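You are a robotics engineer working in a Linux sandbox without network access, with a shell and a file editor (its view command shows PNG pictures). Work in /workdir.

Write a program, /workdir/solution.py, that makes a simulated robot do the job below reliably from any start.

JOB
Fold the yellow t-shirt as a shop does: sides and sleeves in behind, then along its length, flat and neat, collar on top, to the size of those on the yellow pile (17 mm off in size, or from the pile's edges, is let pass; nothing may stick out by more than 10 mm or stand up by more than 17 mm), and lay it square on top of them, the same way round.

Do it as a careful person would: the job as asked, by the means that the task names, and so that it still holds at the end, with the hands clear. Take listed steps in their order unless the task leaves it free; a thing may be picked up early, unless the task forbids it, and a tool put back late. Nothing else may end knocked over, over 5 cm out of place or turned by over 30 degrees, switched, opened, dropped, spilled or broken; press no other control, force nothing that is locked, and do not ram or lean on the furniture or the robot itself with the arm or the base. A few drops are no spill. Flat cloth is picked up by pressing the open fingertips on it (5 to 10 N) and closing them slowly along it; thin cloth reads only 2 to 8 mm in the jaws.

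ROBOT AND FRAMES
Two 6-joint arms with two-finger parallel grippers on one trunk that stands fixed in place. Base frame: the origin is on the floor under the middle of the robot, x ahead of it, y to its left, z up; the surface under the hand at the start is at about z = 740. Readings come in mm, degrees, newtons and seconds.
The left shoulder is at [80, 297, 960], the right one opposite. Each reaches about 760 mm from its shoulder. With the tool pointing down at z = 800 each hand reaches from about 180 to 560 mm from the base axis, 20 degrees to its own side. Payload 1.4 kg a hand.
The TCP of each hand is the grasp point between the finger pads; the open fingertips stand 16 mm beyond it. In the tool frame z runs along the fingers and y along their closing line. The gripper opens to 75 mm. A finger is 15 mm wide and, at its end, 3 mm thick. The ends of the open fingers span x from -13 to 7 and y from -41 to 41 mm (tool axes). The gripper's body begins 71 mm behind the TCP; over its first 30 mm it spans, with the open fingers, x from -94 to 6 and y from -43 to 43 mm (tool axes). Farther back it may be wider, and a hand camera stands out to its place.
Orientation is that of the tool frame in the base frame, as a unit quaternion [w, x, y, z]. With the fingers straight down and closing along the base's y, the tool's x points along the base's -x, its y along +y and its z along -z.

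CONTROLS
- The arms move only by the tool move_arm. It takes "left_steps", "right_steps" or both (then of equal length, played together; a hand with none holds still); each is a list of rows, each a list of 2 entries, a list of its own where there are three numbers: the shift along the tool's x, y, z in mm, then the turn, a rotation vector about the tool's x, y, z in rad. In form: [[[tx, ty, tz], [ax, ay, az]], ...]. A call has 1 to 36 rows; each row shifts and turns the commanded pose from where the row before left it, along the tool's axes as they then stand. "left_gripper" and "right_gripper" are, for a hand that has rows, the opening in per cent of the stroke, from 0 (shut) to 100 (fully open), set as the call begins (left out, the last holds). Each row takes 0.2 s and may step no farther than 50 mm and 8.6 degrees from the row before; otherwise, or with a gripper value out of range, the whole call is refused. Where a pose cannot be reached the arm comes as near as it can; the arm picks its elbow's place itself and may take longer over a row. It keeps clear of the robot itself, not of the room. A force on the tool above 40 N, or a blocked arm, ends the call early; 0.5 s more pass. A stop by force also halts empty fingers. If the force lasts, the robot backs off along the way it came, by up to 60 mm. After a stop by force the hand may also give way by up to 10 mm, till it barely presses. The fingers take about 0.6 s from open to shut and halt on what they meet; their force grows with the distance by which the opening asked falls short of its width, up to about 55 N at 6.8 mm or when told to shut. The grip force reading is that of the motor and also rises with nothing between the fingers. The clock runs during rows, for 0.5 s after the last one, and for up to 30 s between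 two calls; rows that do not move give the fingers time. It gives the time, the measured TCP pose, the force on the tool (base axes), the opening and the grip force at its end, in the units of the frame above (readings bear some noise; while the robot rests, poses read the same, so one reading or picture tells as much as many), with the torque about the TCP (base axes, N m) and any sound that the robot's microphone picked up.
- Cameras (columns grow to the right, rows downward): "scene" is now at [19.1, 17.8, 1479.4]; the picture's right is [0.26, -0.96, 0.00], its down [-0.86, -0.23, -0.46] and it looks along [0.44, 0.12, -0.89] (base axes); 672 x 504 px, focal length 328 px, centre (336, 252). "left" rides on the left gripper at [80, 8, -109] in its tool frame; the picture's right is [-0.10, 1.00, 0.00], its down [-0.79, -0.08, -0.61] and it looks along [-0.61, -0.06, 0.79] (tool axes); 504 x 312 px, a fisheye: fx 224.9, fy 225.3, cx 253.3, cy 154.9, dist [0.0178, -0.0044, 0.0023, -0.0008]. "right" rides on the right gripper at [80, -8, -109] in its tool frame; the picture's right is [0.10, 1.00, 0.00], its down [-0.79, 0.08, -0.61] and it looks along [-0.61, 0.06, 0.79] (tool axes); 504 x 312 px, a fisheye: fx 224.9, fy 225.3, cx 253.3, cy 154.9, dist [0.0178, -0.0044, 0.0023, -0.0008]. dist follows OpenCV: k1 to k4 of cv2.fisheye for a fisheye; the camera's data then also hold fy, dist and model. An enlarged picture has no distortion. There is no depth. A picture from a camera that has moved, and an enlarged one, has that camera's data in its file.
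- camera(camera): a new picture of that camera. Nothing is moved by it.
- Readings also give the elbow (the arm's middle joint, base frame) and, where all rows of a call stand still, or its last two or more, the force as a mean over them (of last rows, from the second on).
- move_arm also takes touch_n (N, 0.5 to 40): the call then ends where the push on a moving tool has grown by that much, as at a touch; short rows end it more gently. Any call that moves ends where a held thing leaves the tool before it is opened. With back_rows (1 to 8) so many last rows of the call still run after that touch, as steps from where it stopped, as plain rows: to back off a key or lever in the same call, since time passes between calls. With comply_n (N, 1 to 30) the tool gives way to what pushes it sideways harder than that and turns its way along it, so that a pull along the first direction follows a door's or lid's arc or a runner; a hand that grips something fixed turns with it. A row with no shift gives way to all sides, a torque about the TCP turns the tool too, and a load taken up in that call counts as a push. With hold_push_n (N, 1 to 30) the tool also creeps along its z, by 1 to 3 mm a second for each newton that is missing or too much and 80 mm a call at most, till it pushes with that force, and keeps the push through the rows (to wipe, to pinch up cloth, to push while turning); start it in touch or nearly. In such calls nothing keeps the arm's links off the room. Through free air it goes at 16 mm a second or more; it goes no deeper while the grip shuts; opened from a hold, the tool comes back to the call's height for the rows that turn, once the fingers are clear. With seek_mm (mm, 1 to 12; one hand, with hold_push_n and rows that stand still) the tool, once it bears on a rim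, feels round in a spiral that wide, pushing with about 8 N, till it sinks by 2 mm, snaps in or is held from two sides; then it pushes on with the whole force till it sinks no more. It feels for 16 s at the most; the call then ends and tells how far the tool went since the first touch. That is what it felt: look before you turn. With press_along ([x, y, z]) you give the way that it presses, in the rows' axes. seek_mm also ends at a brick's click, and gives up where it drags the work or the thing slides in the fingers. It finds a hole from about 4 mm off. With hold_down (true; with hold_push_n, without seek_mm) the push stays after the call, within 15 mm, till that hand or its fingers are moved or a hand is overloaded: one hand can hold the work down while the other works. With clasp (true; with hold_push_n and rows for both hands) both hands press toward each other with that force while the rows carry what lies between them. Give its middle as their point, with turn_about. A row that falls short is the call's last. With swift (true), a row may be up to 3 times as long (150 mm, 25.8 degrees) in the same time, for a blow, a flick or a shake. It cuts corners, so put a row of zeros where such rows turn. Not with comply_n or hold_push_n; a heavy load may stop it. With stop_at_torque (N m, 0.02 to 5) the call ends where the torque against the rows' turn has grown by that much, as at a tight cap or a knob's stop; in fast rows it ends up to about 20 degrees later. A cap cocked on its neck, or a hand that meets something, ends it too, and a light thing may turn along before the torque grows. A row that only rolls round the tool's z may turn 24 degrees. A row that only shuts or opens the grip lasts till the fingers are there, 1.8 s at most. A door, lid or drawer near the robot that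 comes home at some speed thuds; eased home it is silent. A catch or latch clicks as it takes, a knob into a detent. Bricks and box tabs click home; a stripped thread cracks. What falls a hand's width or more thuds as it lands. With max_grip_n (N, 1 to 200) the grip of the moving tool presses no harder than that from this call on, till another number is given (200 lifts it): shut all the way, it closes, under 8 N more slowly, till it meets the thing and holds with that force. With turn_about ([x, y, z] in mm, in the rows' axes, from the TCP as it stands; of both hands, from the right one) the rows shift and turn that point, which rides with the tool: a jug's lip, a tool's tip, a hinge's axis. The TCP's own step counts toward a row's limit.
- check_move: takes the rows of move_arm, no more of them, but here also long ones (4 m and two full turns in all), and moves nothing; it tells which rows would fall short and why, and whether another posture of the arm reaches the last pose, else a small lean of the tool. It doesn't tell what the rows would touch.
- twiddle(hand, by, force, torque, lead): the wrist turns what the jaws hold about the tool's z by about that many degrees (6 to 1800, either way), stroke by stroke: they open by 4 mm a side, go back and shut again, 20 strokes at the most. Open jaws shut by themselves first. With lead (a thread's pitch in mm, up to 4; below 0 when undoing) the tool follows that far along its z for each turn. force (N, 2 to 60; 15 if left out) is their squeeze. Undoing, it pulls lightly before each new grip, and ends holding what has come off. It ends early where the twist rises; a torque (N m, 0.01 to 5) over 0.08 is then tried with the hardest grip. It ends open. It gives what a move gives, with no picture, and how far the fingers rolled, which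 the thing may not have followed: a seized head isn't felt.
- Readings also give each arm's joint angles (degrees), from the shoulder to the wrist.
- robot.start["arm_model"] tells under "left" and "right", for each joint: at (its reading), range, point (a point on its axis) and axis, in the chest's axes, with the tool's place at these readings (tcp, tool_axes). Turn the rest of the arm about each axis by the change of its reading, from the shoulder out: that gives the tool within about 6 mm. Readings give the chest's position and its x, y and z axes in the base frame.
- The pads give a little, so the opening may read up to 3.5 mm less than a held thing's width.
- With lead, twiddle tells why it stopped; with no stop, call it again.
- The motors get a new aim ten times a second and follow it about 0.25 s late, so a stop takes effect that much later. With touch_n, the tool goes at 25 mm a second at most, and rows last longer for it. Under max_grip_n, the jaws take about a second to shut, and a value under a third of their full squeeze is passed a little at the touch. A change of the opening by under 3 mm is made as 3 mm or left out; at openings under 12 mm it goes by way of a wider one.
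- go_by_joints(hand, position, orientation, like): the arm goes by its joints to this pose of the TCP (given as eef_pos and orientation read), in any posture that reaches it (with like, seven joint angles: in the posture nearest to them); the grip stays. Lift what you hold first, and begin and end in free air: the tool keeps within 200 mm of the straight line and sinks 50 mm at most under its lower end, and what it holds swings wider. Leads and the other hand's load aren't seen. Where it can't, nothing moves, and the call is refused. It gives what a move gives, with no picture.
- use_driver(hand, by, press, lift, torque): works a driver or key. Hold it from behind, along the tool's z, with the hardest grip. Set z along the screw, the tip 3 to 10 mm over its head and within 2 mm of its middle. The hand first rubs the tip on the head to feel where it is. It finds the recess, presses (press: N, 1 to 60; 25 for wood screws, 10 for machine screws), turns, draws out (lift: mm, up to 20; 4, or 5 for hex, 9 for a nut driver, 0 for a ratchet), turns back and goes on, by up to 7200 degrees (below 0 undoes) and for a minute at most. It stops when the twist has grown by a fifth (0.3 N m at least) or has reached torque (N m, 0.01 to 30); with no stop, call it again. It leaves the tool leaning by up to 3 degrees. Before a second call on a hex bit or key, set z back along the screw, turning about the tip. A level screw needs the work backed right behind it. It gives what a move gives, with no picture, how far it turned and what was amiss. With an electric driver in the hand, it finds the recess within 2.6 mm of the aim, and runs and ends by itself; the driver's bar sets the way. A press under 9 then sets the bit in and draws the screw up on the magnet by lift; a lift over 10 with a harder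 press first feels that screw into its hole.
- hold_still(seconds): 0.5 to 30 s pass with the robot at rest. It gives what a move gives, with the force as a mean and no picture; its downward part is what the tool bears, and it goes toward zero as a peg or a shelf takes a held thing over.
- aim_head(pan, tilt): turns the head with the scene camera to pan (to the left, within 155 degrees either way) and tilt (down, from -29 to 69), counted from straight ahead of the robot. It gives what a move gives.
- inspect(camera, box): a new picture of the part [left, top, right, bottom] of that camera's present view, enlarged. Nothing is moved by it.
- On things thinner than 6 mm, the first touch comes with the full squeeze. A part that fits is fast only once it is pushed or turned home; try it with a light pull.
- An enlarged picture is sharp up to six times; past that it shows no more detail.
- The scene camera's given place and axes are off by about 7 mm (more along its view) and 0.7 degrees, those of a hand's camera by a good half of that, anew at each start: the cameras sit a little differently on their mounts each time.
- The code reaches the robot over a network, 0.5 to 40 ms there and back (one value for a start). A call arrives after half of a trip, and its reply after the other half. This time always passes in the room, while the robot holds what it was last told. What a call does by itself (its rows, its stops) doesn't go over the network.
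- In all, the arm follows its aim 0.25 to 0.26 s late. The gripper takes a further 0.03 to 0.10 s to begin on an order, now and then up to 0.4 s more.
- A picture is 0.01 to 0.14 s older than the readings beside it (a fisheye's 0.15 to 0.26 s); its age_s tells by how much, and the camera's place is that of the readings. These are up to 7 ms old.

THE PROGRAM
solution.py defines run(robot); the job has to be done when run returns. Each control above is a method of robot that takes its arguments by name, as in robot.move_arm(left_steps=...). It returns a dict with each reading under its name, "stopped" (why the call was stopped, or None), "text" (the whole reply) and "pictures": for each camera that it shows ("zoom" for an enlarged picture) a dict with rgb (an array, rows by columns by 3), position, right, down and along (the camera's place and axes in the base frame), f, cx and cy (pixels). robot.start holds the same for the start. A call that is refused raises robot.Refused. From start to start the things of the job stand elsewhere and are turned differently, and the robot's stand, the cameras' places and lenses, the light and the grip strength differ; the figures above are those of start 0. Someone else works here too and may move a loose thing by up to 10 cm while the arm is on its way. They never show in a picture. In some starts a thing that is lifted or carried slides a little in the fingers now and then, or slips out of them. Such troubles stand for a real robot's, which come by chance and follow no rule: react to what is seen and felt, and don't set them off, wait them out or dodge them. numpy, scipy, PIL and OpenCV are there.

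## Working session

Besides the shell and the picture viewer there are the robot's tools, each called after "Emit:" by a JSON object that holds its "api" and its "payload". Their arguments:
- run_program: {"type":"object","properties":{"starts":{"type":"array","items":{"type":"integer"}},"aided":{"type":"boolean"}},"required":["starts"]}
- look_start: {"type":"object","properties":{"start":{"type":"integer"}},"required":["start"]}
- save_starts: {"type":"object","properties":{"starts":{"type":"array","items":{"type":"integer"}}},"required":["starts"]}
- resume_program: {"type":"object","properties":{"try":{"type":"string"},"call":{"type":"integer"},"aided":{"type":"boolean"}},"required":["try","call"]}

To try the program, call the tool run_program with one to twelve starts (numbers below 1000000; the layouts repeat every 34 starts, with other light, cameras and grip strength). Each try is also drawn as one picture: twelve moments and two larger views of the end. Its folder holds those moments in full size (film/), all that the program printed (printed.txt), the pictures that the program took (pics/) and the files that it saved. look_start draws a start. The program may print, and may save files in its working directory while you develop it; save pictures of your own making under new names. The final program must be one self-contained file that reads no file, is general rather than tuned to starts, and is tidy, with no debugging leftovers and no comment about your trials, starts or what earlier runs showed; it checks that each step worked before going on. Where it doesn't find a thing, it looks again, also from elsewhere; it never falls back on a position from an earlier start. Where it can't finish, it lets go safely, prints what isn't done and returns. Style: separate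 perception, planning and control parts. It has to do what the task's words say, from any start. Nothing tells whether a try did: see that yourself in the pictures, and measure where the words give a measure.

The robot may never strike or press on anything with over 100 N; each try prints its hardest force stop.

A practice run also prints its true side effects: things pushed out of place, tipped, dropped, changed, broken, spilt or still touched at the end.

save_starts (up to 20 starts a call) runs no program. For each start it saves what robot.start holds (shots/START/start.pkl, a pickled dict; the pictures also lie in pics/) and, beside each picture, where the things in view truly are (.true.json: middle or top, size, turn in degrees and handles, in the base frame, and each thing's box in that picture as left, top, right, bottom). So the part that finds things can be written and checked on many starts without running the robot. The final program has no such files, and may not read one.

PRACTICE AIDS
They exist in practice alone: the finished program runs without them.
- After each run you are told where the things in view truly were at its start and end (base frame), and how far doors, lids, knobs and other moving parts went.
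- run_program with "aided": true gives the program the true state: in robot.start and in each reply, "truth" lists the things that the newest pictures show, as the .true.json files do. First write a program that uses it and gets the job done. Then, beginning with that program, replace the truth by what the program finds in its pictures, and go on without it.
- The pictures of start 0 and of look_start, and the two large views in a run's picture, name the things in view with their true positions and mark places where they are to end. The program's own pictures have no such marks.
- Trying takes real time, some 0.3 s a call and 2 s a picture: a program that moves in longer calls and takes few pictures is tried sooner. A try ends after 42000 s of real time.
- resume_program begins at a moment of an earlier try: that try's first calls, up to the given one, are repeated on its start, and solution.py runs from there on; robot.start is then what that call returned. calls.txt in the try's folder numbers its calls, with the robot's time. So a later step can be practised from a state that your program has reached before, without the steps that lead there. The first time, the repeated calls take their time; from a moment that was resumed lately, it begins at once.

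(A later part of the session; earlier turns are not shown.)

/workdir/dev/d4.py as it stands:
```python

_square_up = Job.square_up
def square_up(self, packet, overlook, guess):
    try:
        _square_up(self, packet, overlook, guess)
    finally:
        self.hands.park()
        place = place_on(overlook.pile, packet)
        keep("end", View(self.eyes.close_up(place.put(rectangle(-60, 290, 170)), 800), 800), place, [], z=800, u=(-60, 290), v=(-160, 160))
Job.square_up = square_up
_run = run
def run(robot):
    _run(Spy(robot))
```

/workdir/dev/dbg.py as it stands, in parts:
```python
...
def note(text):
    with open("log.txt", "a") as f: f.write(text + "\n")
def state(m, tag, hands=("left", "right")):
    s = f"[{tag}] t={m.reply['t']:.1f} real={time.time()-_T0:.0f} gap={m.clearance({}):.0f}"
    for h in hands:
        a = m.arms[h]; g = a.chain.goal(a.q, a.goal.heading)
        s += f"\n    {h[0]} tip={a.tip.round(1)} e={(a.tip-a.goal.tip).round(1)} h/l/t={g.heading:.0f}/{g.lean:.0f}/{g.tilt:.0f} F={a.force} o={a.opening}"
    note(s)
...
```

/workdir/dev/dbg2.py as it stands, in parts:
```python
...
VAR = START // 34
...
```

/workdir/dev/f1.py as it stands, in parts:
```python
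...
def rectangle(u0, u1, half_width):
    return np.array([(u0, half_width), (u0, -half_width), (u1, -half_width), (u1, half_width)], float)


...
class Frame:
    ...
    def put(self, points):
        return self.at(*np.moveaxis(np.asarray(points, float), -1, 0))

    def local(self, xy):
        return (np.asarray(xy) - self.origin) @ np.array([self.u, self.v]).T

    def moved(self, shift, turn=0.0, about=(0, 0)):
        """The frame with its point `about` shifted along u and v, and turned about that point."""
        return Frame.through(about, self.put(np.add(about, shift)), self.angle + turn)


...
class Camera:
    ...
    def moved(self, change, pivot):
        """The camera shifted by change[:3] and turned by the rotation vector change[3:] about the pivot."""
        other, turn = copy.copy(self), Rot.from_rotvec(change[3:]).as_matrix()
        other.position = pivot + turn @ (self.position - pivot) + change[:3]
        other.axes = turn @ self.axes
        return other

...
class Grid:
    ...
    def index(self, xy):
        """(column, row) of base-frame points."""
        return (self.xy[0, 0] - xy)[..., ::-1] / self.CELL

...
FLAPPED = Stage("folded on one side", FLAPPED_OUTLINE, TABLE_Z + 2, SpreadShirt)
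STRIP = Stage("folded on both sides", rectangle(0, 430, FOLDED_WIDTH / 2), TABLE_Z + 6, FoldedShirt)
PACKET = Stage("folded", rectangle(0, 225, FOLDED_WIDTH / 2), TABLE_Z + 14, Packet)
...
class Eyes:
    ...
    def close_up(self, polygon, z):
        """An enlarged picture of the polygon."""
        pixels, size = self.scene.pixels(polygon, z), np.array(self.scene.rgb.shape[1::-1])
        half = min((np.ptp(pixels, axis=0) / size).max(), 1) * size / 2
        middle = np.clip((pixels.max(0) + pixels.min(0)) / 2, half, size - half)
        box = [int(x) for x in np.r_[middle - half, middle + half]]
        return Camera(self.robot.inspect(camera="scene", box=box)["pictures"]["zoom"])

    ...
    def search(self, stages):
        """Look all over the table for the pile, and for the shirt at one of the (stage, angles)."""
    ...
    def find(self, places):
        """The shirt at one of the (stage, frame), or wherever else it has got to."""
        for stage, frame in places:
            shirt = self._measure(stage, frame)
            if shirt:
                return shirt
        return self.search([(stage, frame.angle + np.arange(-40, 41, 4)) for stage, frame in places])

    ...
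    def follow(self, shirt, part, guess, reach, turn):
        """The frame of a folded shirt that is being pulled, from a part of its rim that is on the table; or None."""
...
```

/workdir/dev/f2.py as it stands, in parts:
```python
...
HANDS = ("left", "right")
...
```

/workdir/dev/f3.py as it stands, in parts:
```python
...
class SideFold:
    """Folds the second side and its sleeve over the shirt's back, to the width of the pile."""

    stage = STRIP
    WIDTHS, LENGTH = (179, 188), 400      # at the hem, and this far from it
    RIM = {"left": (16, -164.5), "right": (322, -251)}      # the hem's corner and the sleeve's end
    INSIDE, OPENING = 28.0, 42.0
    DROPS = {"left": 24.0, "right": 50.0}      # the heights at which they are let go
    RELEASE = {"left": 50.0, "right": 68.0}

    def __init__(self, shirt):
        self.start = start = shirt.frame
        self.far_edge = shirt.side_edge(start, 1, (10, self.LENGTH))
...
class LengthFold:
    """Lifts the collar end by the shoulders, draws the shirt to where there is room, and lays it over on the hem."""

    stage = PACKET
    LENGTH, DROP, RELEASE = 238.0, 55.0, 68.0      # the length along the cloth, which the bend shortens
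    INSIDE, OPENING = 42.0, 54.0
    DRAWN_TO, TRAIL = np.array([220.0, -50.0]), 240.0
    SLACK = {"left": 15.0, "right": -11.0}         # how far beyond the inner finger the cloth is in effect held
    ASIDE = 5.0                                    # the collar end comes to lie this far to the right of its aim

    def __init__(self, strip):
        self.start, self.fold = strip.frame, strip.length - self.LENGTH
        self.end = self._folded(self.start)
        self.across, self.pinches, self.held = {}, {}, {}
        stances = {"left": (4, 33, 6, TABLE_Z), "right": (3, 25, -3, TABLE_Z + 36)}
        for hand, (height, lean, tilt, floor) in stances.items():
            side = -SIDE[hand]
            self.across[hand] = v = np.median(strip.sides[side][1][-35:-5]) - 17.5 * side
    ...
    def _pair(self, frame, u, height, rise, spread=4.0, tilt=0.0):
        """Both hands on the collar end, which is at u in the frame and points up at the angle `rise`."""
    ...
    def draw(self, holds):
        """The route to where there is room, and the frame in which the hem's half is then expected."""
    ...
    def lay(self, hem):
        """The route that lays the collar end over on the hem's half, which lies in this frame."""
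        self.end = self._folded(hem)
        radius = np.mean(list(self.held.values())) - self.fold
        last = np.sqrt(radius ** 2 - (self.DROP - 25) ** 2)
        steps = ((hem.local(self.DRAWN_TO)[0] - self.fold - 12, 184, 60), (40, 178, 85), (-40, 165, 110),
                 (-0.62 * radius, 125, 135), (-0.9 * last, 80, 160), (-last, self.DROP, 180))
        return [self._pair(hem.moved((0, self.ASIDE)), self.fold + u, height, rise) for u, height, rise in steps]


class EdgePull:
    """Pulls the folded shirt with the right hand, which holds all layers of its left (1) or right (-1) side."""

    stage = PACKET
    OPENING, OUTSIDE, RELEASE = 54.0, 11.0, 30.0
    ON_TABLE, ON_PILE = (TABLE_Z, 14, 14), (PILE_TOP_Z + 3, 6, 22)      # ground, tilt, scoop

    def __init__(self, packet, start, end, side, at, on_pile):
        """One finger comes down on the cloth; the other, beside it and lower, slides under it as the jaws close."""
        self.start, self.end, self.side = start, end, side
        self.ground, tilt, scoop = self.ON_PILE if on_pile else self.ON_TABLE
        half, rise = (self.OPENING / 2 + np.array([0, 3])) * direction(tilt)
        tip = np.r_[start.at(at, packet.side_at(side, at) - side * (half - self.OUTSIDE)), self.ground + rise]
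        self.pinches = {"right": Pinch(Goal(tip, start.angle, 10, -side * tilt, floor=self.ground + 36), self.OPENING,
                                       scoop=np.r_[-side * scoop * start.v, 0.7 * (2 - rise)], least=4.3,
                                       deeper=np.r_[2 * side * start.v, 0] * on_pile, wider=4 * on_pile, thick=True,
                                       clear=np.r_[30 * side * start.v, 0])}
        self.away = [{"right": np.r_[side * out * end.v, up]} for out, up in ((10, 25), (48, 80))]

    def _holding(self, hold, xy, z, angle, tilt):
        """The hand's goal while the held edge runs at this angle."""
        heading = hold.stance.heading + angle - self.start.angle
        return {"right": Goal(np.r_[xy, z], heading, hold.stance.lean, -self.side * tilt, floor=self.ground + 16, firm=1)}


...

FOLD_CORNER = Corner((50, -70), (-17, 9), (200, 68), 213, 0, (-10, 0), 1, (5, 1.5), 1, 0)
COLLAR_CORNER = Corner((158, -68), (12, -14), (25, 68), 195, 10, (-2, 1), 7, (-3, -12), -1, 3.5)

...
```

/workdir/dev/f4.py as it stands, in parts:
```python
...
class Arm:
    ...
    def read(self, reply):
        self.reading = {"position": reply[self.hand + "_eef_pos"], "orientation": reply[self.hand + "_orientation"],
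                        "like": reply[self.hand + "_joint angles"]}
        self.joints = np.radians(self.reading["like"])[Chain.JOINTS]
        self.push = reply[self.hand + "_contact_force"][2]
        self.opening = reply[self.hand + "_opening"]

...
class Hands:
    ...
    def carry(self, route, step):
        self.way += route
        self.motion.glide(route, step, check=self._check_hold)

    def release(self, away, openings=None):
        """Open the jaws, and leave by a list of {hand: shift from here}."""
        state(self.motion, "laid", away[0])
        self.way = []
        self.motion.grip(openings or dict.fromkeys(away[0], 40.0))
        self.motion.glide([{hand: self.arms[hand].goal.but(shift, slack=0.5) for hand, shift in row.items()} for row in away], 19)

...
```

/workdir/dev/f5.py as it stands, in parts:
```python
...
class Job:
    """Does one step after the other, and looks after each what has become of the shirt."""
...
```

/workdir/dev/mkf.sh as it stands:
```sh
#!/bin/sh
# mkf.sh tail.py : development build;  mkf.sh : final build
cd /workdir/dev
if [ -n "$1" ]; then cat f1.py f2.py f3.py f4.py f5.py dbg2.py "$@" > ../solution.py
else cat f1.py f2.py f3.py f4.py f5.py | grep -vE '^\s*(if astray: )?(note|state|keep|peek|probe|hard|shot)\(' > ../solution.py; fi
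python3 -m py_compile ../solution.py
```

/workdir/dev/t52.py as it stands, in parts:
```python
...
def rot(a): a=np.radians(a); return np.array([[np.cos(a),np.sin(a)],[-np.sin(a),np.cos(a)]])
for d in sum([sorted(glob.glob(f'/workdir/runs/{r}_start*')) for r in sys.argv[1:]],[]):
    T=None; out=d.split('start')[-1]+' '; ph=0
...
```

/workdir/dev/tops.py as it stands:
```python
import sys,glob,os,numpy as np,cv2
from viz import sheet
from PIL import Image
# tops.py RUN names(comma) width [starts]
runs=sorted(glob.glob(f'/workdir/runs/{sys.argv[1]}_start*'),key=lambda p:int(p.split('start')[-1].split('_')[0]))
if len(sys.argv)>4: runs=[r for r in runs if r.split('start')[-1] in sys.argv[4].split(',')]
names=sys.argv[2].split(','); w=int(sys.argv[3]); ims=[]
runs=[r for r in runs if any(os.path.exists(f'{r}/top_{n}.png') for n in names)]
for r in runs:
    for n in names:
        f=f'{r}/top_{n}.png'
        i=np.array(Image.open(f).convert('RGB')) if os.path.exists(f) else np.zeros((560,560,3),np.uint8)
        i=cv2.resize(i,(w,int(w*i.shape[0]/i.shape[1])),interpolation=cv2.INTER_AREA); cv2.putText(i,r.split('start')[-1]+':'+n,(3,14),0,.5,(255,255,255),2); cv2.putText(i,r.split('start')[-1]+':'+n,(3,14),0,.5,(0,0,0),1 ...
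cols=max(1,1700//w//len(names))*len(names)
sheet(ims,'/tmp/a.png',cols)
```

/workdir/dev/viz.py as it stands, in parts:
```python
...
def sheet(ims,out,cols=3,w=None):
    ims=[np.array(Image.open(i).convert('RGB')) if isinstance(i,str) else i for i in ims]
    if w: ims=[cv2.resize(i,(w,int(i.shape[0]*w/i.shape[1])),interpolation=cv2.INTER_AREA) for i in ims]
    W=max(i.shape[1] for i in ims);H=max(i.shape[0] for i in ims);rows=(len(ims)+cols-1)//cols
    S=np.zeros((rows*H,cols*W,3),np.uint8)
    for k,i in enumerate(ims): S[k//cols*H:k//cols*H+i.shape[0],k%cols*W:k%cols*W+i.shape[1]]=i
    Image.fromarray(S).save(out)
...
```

```bash
cd /workdir/dev; python3 -c "
from viz import sheet
from PIL import Image
import numpy as np,cv2
fs=['031_start1676/pics/106_zoom.png','031_start1712/pics/120_zoom.png','031_start1516/pics/115_zoom.png','030_start1040/pics/111_zoom.png']
ims=[np.array(Image.open('/workdir/runs/'+f).convert('RGB')) for f in fs]
print([i.shape for i in ims])
sheet(ims,'/tmp/a.png',2)"; for d in ../runs/03[01]_start*; do t=$(grep -A0 '^\[laid\]' $d/log.txt | sed -n 4p | sed 's/.*t=\([0-9.]*\).*/\1/'); echo $d $t $(ls $d/film); done
```

```text
[(504, 672, 3), (504, 672, 3), (504, 672, 3), (504, 672, 3)]
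../runs/030_start1040 -- 00_0s.png 01_15s.png 02_33s.png 03_51s.png 04_70s.png 05_87s.png 06_104s.png 07_125s.png 08_151s.png 09_181s.png 10_213s.png 11_246s.png
../runs/030_start1078 -- 00_0s.png 01_13s.png 02_32s.png 03_51s.png 04_69s.png 05_88s.png 06_115s.png 07_139s.png 08_164s.png 09_196s.png 10_232s.png 11_263s.png
../runs/030_start1118 -- 00_0s.png 01_15s.png 02_32s.png 03_57s.png 04_76s.png 05_97s.png 06_114s.png 07_137s.png 08_161s.png 09_203s.png 10_240s.png 11_277s.png
../runs/030_start1154 -- 00_0s.png 01_15s.png 02_38s.png 03_56s.png 04_73s.png 05_92s.png 06_119s.png 07_141s.png 08_168s.png 09_201s.png 10_249s.png 11_289s.png
../runs/030_start1170 -- 00_0s.png 01_15s.png 02_38s.png 03_55s.png 04_76s.png 05_94s.png 06_117s.png 07_140s.png 08_170s.png 09_200s.png 10_247s.png 11_282s.png
../runs/030_start1200 -- 00_0s.png 01_14s.png 02_30s.png 03_51s.png 04_68s.png 05_85s.png 06_104s.png 07_126s.png 08_151s.png 09_179s.png 10_194s.png 11_205s.png
../runs/030_start1231 -- 00_0s.png 01_13s.png 02_31s.png 03_49s.png 04_68s.png 05_86s.png 06_102s.png 07_123s.png 08_148s.png 09_182s.png 10_214s.png 11_250s.png
../runs/030_start1258 -- 00_0s.png 01_16s.png 02_33s.png 03_51s.png 04_69s.png 05_88s.png 06_105s.png 07_128s.png 08_153s.png 09_183s.png 10_214s.png 11_246s.png
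../runs/030_start1309 -- 00_0s.png 01_15s.png 02_34s.png 03_51s.png 04_68s.png 05_86s.png 06_103s.png 07_124s.png 08_149s.png 09_180s.png 10_215s.png 11_251s.png
../runs/030_start1331 -- 00_0s.png 01_14s.png 02_33s.png 03_52s.png 04_71s.png 05_90s.png 06_115s.png 07_136s.png 08_163s.png 09_195s.png 10_229s.png 11_263s.png
../runs/030_start1376 -- 00_0s.png 01_14s.png 02_38s.png 03_56s.png 04_74s.png 05_92s.png 06_120s.png 07_144s.png 08_176s.png 09_207s.png 10_259s.png 11_304s.png
../runs/030_start1413 -- 00_0s.png 01_20s.png 02_46s.png 03_70s.png 04_95s.png 05_120s.png 06_143s.png 07_182s.png 08_228s.png 09_283s.png 10_349s.png 11_417s.png
../runs/031_start1430 -- 00_0s.png 01_14s.png 02_33s.png 03_51s.png 04_69s.png 05_90s.png 06_119s.png 07_142s.png 08_171s.png 09_201s.png 10_236s.png 11_265s.png
../runs/031_start1481 -- 00_0s.png 01_13s.png 02_34s.png 03_52s.png 04_71s.png 05_90s.png 06_103s.png 07_124s.png 08_148s.png 09_174s.png 10_204s.png 11_234s.png
../runs/031_start1516 -- 00_0s.png 01_13s.png 02_30s.png 03_45s.png 04_62s.png 05_81s.png 06_102s.png 07_122s.png 08_146s.png 09_168s.png 10_198s.png 11_225s.png
../runs/031_start1554 -- 00_0s.png 01_13s.png 02_31s.png 03_45s.png 04_65s.png 05_85s.png 06_102s.png 07_125s.png 08_148s.png 09_167s.png 10_197s.png 11_225s.png
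../runs/031_start1594 -- 00_0s.png 01_13s.png 02_30s.png 03_49s.png 04_68s.png 05_88s.png 06_101s.png 07_122s.png 08_146s.png 09_173s.png 10_204s.png 11_228s.png
../runs/031_start1630 -- 00_0s.png 01_13s.png 02_31s.png 03_49s.png 04_66s.png 05_86s.png 06_98s.png 07_117s.png 08_140s.png 09_168s.png 10_198s.png 11_223s.png
../runs/031_start1658 -- 00_0s.png 01_15s.png 02_28s.png 03_46s.png 04_63s.png 05_76s.png 06_94s.png 07_105s.png 08_125s.png 09_148s.png 10_166s.png 11_192s.png
../runs/031_start1676 -- 00_0s.png 01_13s.png 02_28s.png 03_48s.png 04_65s.png 05_83s.png 06_94s.png 07_116s.png 08_139s.png 09_167s.png 10_197s.png 11_228s.png
../runs/031_start1712 -- 00_0s.png 01_14s.png 02_31s.png 03_51s.png 04_71s.png 05_90s.png 06_104s.png 07_124s.png 08_149s.png 09_177s.png 10_212s.png 11_241s.png
../runs/031_start1762 -- 00_0s.png 01_12s.png 02_27s.png 03_46s.png 04_65s.png 05_84s.png 06_100s.png 07_122s.png 08_145s.png 09_172s.png 10_203s.png 11_230s.png
../runs/031_start1777 -- 00_0s.png 01_13s.png 02_30s.png 03_47s.png 04_65s.png 05_85s.png 06_106s.png 07_127s.png 08_151s.png 09_181s.png 10_217s.png 11_249s.png
../runs/031_start1829 -- 00_0s.png 01_14s.png 02_31s.png 03_51s.png 04_68s.png 05_88s.png 06_101s.png 07_123s.png 08_146s.png 09_177s.png 10_212s.png 11_241s.png
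```

View /tmp/a.png

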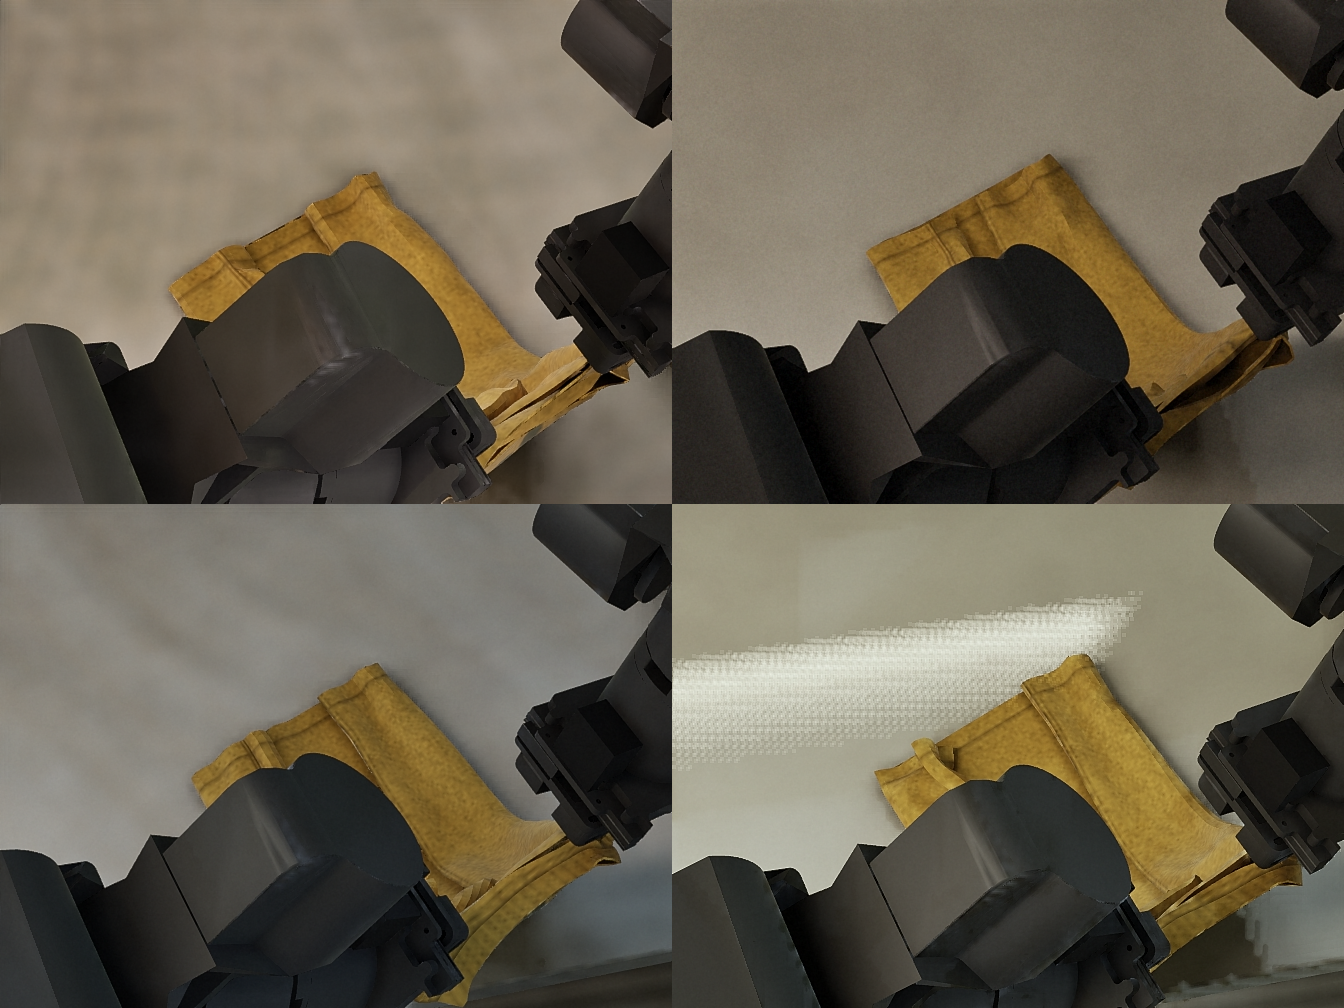

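```bash
cd /workdir/dev; cat > t53.py <<'EOF'
import sys,glob,re,numpy as np
from viz import sheet
from PIL import Image
import cv2
ims=[]
for d in sum([sorted(glob.glob(f'/workdir/runs/{r}_start*')) for r in sys.argv[1:]],[]):
    L=open(d+'/log.txt').read()
    i=L.find('folded on both sides'); 
    m=re.search(r'\[laid\] t=([\d.]+)',L[i:])
    if i<0 or not m: continue
    t=float(m.group(1))
    for f in sorted(glob.glob(d+'/film/*.png')):
        k=int(re.search(r'_(\d+)s',f.split('/')[-1]).group(1))
        if -6.5<k-t<1.5:
            print(d[-9:],t,k); im=np.array(Image.open(f).convert('RGB')); cv2.putText(im,f'{d[-4:]} {k-t:.1f}',(5,25),0,.8,(255,0,0),2); ims.append(im)
print(ims[0].shape); sheet(ims,'/tmp/a.png',2)
EOF
python3 t53.py 030 031
```

```text
start1078 144.1 139
start1200 150.6 151
start1331 141.1 136
start1516 145.7 146
start1594 146.2 146
start1630 144.4 140
start1762 145.3 145
(400, 640, 3)
```

View /tmp/a.png

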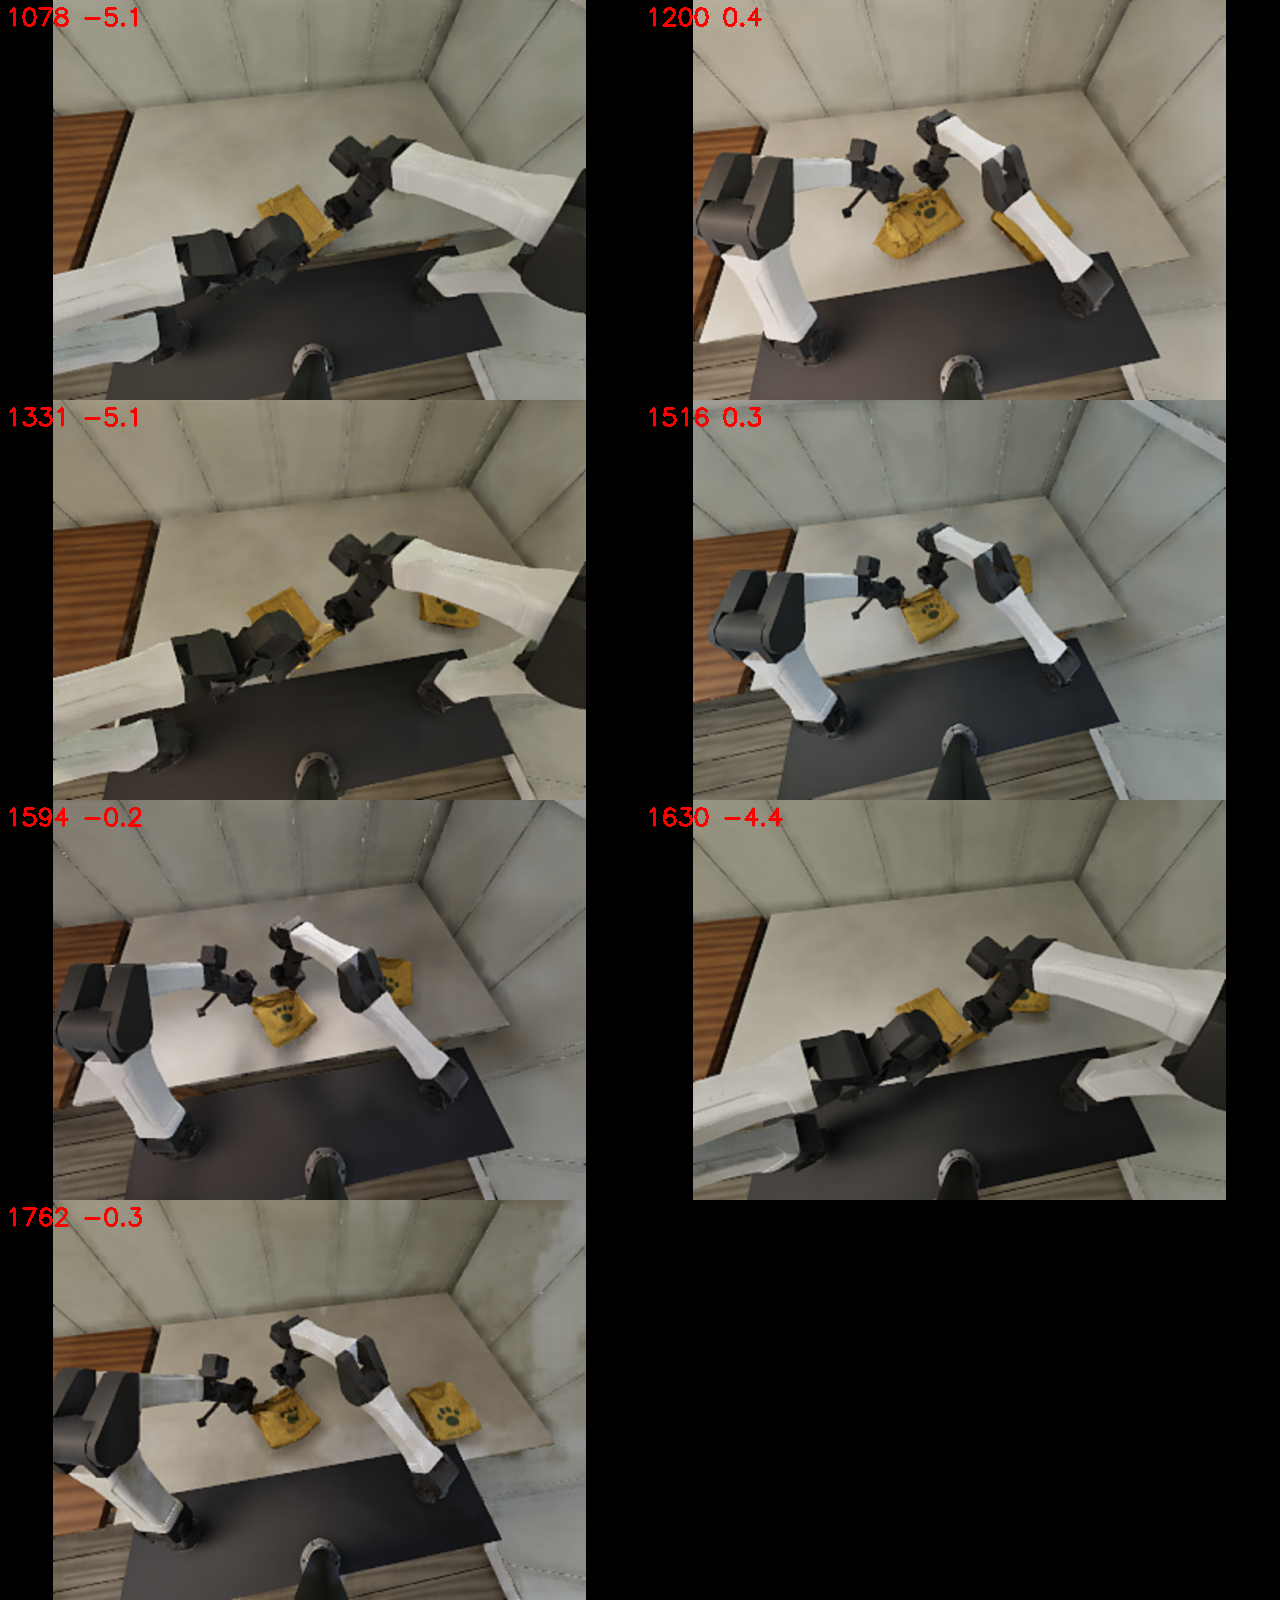

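```bash
cd /workdir/dev; python3 ends.py 031 | cut -c1-200; python3 tops.py 031 end1 280
```

```text
== 031_start1430
   table top 48 mid 13 end 223 width 191
   table top 40 mid 12 end 230 width 192
   top 41 mid 12 c [-26.   5.] corners (-126,-84,28) (73,-105,0) (83,85,23) (-124,92,14) neck [ 93. -19.] 1 | survey [-20, -1, -1] slab [0. 0.] 0
   top 47 mid 12 c [-19.  12.] corners (-127,-71,29) (71,-106,-2) (92,84,39) (-110,108,10) neck [ 97. -11.] 1 | survey [-11, 11, -4] slab [ 0. -1.] 0
   top 38 mid 12 c [-13.  -1.] corners (-118,-84,24) (86,-107,2) (89,82,19) (-104,95,25) neck [103. -34.] 1 | survey [-3, -5, -5] slab [0. 0.] 0
   top 33 mid 11 c [-9.  7.] corners (-115,-81,14) (88,-103,-2) (94,103,17) (-104,99,20) neck [109. -16.] 1 | survey [-2, 8, -2] slab [0. 0.] 0
== 031_start1481
   table top 39 mid 13 end 238 width 184
   table top 39 mid 13 end 236 width 191
   top 35 mid 11 c [-18.  12.] corners (-125,-65,14) (95,-90,5) (110,72,12) (-112,104,10) neck [109.  -2.] 1 | survey [-10, 4, -2] slab [0. 0.] 0
   top 35 mid 11 c [-15.  10.] corners (-123,-69,13) (94,-92,5) (111,71,9) (-111,102,13) neck [109.  -3.] 1 | survey [-6, 6, -1] slab [0. 0.] 0
== 031_start1516
   table top 41 mid 14 end 237 width 184
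   table top 44 mid 14 end 233 width 184
   top 40 mid 13 c [-16.   2.] corners (-113,-89,25) (92,-103,-6) (76,93,12) (-117,93,19) neck [104.  -8.] 1 | survey [-5, 3, 4] slab [ 2. -3.] 0
== 031_start1554
   table top 44 mid 14 end 232 width 180
   table top 44 mid 13 end 231 width 184
   top 43 mid 13 c [-14.   8.] corners (-102,-92,25) (96,-93,3) (92,99,18) (-107,98,13) neck [102.   6.] 1 | survey [-4, 5, 2] slab [ 2. -4.] 0
== 031_start1594
   table top 46 mid 14 end 234 width 172
   table top 45 mid 14 end 231 width 174
   top 46 mid 14 c [-18.   5.] corners (-106,-79,26) (91,-96,10) (100,79,20) (-114,89,15) neck [100. -12.] 1 | survey [-4, 1, 1] slab [ 2. -5.] 2
== 031_start1630
   table top 42 mid 14 end 237 width 189
   table top 41 mid 14 end 232 width 190
   top 46 mid 14 c [-14.  -1.] corners (-96,-97,17) (102,-85,1) (93,69,16) (-118,85,26) neck [81.  9.] 2 | survey [-7, 1, -3] slab [ 0. -1.] 0
== 031_start1658
   table top 39 mid 14 end 230 width 176
   top 36 mid 13 c [-14.  10.] corners (-114,-74,5) (85,-91,15) (98,78,24) (-98,98,7) neck [100.  -9.] 1 | survey [1, 3, -4] slab [0. 0.] 0
== 031_start1676
   table top 46 mid 14 end 235 width 191
   top 40 mid 13 c [-12.  16.] corners (-112,-74,13) (82,-91,9) (98,97,28) (-103,92,9) neck [ 99. -10.] 1 | survey [0, 6, -11] slab [0. 0.] 0
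   top 45 mid 13 c [-17.  -2.] corners (-100,-98,23) (90,-94,8) (79,94,29) (-120,62,10) neck [ 97. -12.] 1 | survey [-5, -2, 9] slab [0. 0.] 0
   top 41 mid 12 c [-20.   9.] corners (-116,-79,21) (84,-94,3) (78,104,19) (-113,82,24) neck [93. -6.] 1 | survey [-8, 5, 3] slab [0. 0.] 0
== 031_start1712
   table top 52 mid 16 end 234 width 172
   table top 48 mid 15 end 238 width 177
   top 40 mid 14 c [-12.  14.] corners (-117,-77,16) (94,-92,0) (92,100,31) (-108,97,13) neck [103.  -6.] 1 | survey [-6, 2, -4] slab [0. 0.] 0
== 031_start1762
   table top 52 mid 14 end 225 width 186
   table top 51 mid 14 end 223 width 201
   top 44 mid 13 c [-8.  1.] corners (-98,-103,15) (101,-97,3) (88,91,24) (-95,87,20) neck [113. -12.] 1 | survey [2, 1, 2] slab [0. 0.] 0
== 031_start1777
   table top 44 mid 14 end 233 width 177
   table top 43 mid 14 end 228 width 190
   top 36 mid 11 c [-16.  15.] corners (-112,-81,18) (105,-79,4) (85,106,9) (-113,109,9) neck [110.   9.] 1 | survey [-2, 9, 2] slab [0. 0.] 0
   top 35 mid 11 c [-14.  11.] corners (-109,-86,15) (99,-86,4) (88,97,10) (-112,107,3) neck [110.   1.] 1 | survey [-2, 7, 1] slab [0. 0.] 0
== 031_start1829
   table top 54 mid 16 end 231 width 182
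   table top 47 mid 15 end 232 width 198
   top 36 mid 12 c [-11.  14.] corners (-108,-76,24) (82,-86,1) (86,106,0) (-98,107,4) neck [97. -7.] 2 | survey [0, 9, -2] slab [0. 0.] 0
   top 42 mid 12 c [-11.  10.] corners (-106,-81,25) (82,-90,1) (93,93,28) (-99,104,8) neck [97. -9.] 1 | survey [1, 4, -2] slab [0. 0.] 0
```

View /tmp/a.png

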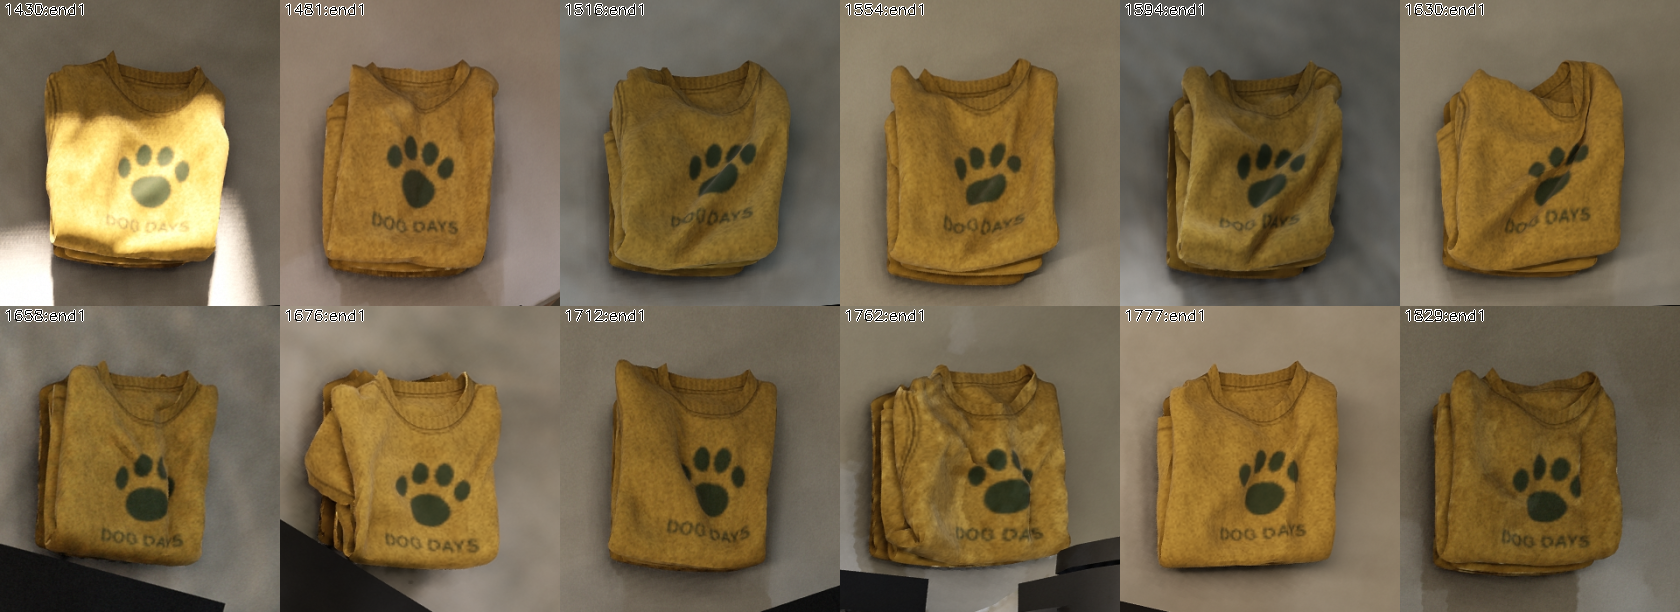

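```bash
cd /workdir/dev; for f in f1 f3 f4 f5; do cp $f.py ${f}_031.py; done; grep -n "def moved" -A8 f1.py; python3 - <<'EOF'
s=open('f3.py').read()
s=s.replace("WIDTHS, LENGTH = (179, 188), 400","WIDTHS, LENGTH = (183, 192), 400")
s=s.replace('''SLACK = {"left": 15.0, "right": -11.0} ''','''SLACK = {"left": 14.0, "right": -6.0}  ''')
s=s.replace('''    ASIDE = 5.0                                    # the collar end comes to lie this far to the right of its aim
''','''    ASIDE, SPREAD = 3.0, 4.0                       # how far right of its aim the collar end lands; how taut it is held
    # The way over: the share of the distance past the fold, the height, how the end points, and its swing aside.
    LAYING = ((-0.2, 178, 85, 0), (0.2, 165, 110, 0), (0.62, 125, 135, 0), (0.9, 80, 160, 0), (1, DROP, 180, 0))
''')
old=s[s.index("        steps = ((hem.local(self.DRAWN_TO)[0]"):s.index("class EdgePull:")]
s=s.replace(old,'''        aim = hem.moved((0, self.ASIDE))
        route = [self._pair(aim, hem.local(self.DRAWN_TO)[0] - 12, 180, 60)]
        return route + [self._pair(aim.moved((0, 0), -swing, (self.fold, 0)), self.fold - share * last, height, rise, self.SPREAD)
                        for share, height, rise, swing in self.LAYING]


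''')
s=s.replace("213, 0, (-10, 0), 1,","213, 0, (-6, -2), 1,").replace("195, 10, (-2, 1), 7,","195, 10, (2, 1), 7,")
open('f3.py','w').write(s)
EOF
cat > d5.py <<'EOF'

LengthFold.LAYING = [
    ((-0.27, 135, 80, 0), (-0.05, 105, 120, 0), (0.3, 88, 160, 0), (0.65, 74, 175, 0), (1, 55, 180, 0)),
    ((-0.27, 140, 80, 0), (-0.05, 115, 120, 5), (0.3, 100, 155, 12), (0.7, 86, 170, 12), (1, 55, 180, 0)),
    ((-0.2, 178, 85, 0), (0.2, 165, 110, 12), (0.62, 128, 135, 21), (0.9, 80, 160, 10), (1, 55, 180, 0))][VAR % 3]
LengthFold.SPREAD = (4, 8)[VAR // 3 % 2]
def fold_length(self, strip, plan, holds):
    route, hem = plan.draw(holds)
    self.hands.carry(route, 22)
    hem = self.eyes.follow(strip, lambda u, v: u < 105, hem, 45, 21) or hem
    route = plan.lay(hem)
    note(f"LAY variant {VAR % 3} spread {plan.SPREAD} end {plan.end.origin} {plan.end.angle:.1f}")
    for part in route[:3], route[3:4], route[4:5], route[5:]:
        self.hands.carry(part, 22)
        state(self.hands.motion, "lay")
        self.eyes.close_up(plan.end.put(rectangle(-80, 260, 150)), 800)
    self.hands.release(plan.away, dict.fromkeys(HANDS, plan.RELEASE))
Job.fold_length = fold_length
EOF
sh mkf.sh d4.py d5.py; cat fake2.py | head -30; for s in 1837 1873 1908; do timeout 500 python3 fake2.py $s 2>&1 | tail -3; done
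```

```text
94:    def moved(self, shift, turn=0.0, about=(0, 0)):
95-        """The frame with its point `about` shifted along u and v, and turned about that point."""
96-        return Frame.through(about, self.put(np.add(about, shift)), self.angle + turn)
97-
98-
99-TABLE_Z = 740.0
100-PLATE = np.array([[-120.0, -415.0, 820.0], [163.0, 415.0, 882.0]])      # the box that carries the arms
101-
102-OPEN_MIDDLE = (216.0, 0.0)
--
130:    def moved(self, change, pivot):
131-        """The camera shifted by change[:3] and turned by the rotation vector change[3:] about the pivot."""
132-        other, turn = copy.copy(self), Rot.from_rotvec(change[3:]).as_matrix()
133-        other.position = pivot + turn @ (self.position - pivot) + change[:3]
134-        other.axes = turn @ self.axes
135-        return other
136-
137-    def _bend(self, angle):
138-        return 1 + sum(k * angle ** (2 * i + 2) for i, k in enumerate(self.dist))
"""dry run: perfect arms, drawn pictures, cloth that does what the plan expects"""
import sys,os,pickle,json,numpy as np
os.environ["FAKE"]="1"
os.makedirs('/tmp/fake_start'+sys.argv[1],exist_ok=True); os.chdir('/tmp/fake_start'+sys.argv[1]); open('log.txt','w')
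exec(compile(open('/workdir/solution.py').read(),'/workdir/solution.py','exec'))
sys.path.insert(0,'/workdir/dev')
from viz import load
s=int(sys.argv[1])%34
T=json.load(open(f'/workdir/shots/{s}/pics/000_scene.true.json'))['things']
P={11:(409,-442,-17),24:(532,-420,-20)}.get(s)
if P is None:
    t=max([x for x in T if 'folded' in x['name']],key=lambda x:x['centre'][2]); P=(*t['centre'][:2],t['yaw']+90)
class W:
    pile=Frame.through((114.5,0),np.array(P[:2]),P[2])
    c=np.array(T[0]['own_corners'])[:,:2]; hem=(c[0]+c[1])/2
    frame=Frame(hem,bearing(np.array(T[0]['neck'][:2])-hem)); stage=OPEN; up=False
_al=np.r_[direction(-10)*np.cos(np.radians(60)),-np.sin(np.radians(60))]; _ri=np.r_[direction(-100),0]
HEAD=dict(rgb=np.zeros((504,672,3),np.uint8),position=np.array([22.,5,1480]),right=_ri,down=np.cross(_al,_ri),along=_al,f=328.,cx=336.,cy=252.)
def draw(p):
    c=Camera(p); h,w=p['rgb'].shape[:2]; px=np.stack(np.meshgrid(np.arange(w),np.arange(h)),-1).reshape(-1,2); rays=c.local_rays(px)
    im=np.full((h*w,3),(150,140,130),np.uint8); Y=(225,190,50)
    def put(poly,z,col):
        m=cv2.GaussianBlur(GRID.fill(poly).astype(np.float32),(0,0),1); im[GRID.sample(m,c.hit(rays,z))>.5]=col
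    for z in (745,758,768): put(W.pile.put(PILE_OUTLINE),z,Y)
    z=W.stage.z+(42 if W.up else 0); put(W.frame.put(W.stage.outline),z,Y)
    if W.stage is PACKET:
        for a in ((40,60,40),(80,90,30),(110,140,15)): put(W.frame.put(rectangle(*a)),z+8,(120,130,60))
    return dict(p,rgb=im.reshape(h,w,3))
class R:
    class Refused(Exception): pass
/workdir/solution.py:1442: RuntimeWarning: invalid value encountered in divide
  keeps = (lead * way > 0) & (np.abs(np.abs(lead) / band - 1.1) < 0.5) & (len(postures) <= 4)
start 1 t 148.7 calls 83 cpu 33
/workdir/solution.py:1442: RuntimeWarning: invalid value encountered in divide
  keeps = (lead * way > 0) & (np.abs(np.abs(lead) / band - 1.1) < 0.5) & (len(postures) <= 4)
start 3 t 189.0 calls 110 cpu 44
/workdir/solution.py:1442: RuntimeWarning: invalid value encountered in divide
  keeps = (lead * way > 0) & (np.abs(np.abs(lead) / band - 1.1) < 0.5) & (len(postures) <= 4)
start 4 t 160.7 calls 91 cpu 31
```

```bash
for s in 1837 1873 1908; do awk '/^LAY/{f=1} /^folded:/{f=0} f' /tmp/fake_start$s/log.txt | cut -c1-150; done
```

```text
LAY variant 0 spread 4 end [405.7 -72.4] 45.2
[lay] t=104.2 real=13 gap=51
    l tip=[346.6 -20.5 853.7] e=[-0.  0. -0.] h/l/t=-45/33/0 F=7 o=5.5
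    r tip=[ 455.1 -142.5  836.3] e=[-0. -0. -0.] h/l/t=132/16/0 F=7 o=5.5
[lay] t=105.5 real=13 gap=56
    l tip=[398.6  31.6 831.5] e=[ 0.1 -0.1  0.1] h/l/t=-45/33/0 F=7 o=5.5
    r tip=[500.8 -96.6 824.6] e=[-0. -0.  0.] h/l/t=133/19/-0 F=7 o=5.5
[lay] t=106.8 real=13 gap=43
    l tip=[447.3  81.4 814.7] e=[-0.4  0.2 -0.2] h/l/t=-45/33/-0 F=7 o=5.5
    r tip=[549.2 -47.9 813.1] e=[-0. -0. -0.] h/l/t=136/5/-6 F=7 o=5.5
[lay] t=108.1 real=14 gap=38
    l tip=[498.1 129.5 792.1] e=[ 1.6 -0.7 -2.9] h/l/t=-48/41/-2 F=7 o=5.5
    r tip=[598.    1.1 795. ] e=[-0. -0. -0.] h/l/t=146/-15/-13 F=7 o=5.5
[laid] t=108.1 real=14 gap=38
    l tip=[498.1 129.5 792.1] e=[ 1.6 -0.7 -2.9] h/l/t=-48/41/-2 F=7 o=5.5
    r tip=[598.    1.1 795. ] e=[-0. -0. -0.] h/l/t=146/-15/-13 F=7 o=5.5
  area 1.01 whole True
LAY variant 1 spread 4 end [344.5 -96.9] 42.3
[lay] t=102.3 real=15 gap=62
    l tip=[294.2 -38.  864.6] e=[ 0.1 -0.1  0.5] h/l/t=-53/33/-0 F=7 o=5.5
    r tip=[ 383.9 -173.1  845.9] e=[ 0.  0. -0.] h/l/t=127/23/0 F=7 o=5.5
[lay] t=103.6 real=15 gap=66
    l tip=[365.2   5.  844.4] e=[-0.  0.  0.] h/l/t=-60/33/0 F=7 o=5.5
    r tip=[ 430.2 -144.6  835.6] e=[-0.3 -0.1  0. ] h/l/t=120/25/0 F=7 o=5.5
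[lay] t=104.9 real=16 gap=66
    l tip=[434.1  45.2 827.8] e=[-0.  0.  0.] h/l/t=-60/33/0 F=7 o=5.5
    r tip=[ 497.9 -105.2  824.2] e=[ 0.  -0.1 -0. ] h/l/t=120/25/0 F=7 o=5.5
[lay] t=106.2 real=16 gap=46
    l tip=[446.1 100.2 795. ] e=[-0.  0. -0.] h/l/t=-48/33/-0 F=7 o=5.5
    r tip=[539.5 -33.8 795. ] e=[-0. -0. -0.] h/l/t=132/10/-6 F=7 o=5.5
[laid] t=106.2 real=16 gap=46
    l tip=[446.1 100.2 795. ] e=[-0.  0. -0.] h/l/t=-48/33/-0 F=7 o=5.5
    r tip=[539.5 -33.8 795. ] e=[-0. -0. -0.] h/l/t=132/10/-6 F=7 o=5.5
  area 1.01 whole True
LAY variant 2 spread 4 end [381.6 -53.7] 41.6
[lay] t=104.0 real=10 gap=67
    l tip=[380.6  36.1 914.6] e=[-0.  0.  0.] h/l/t=-60/33/0 F=7 o=5.5
    r tip=[ 455.1 -109.1  895.4] e=[-0. -0. -0.] h/l/t=120/25/-0 F=7 o=5.5
[lay] t=105.5 real=10 gap=67
    l tip=[476.   65.9 875.2] e=[-0.  0.  0.] h/l/t=-69/33/0 F=7 o=5.5
    r tip=[519.7 -91.5 860.8] e=[-0.1  0.3  0.1] h/l/t=110/25/-1 F=7 o=5.5
[lay] t=106.8 real=11 gap=61
    l tip=[500.1 111.5 823.5] e=[-0.  0. -0.] h/l/t=-58/33/-0 F=7 o=5.5
    r tip=[569.1 -37.5 816.5] e=[-0. -0. -0.] h/l/t=119/16/-13 F=7 o=5.5
[lay] t=108.3 real=11 gap=38
    l tip=[484.4 142.6 795. ] e=[ 0. -0. -0.] h/l/t=-48/34/-0 F=7 o=5.5
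    r tip=[577.3   7.1 795. ] e=[-0. -0. -0.] h/l/t=139/-6/-14 F=7 o=5.5
[laid] t=108.3 real=11 gap=38
    l tip=[484.4 142.6 795. ] e=[ 0. -0. -0.] h/l/t=-48/34/-0 F=7 o=5.5
    r tip=[577.3   7.1 795. ] e=[-0. -0. -0.] h/l/t=139/-6/-14 F=7 o=5.5
  area 1.01 whole True
```

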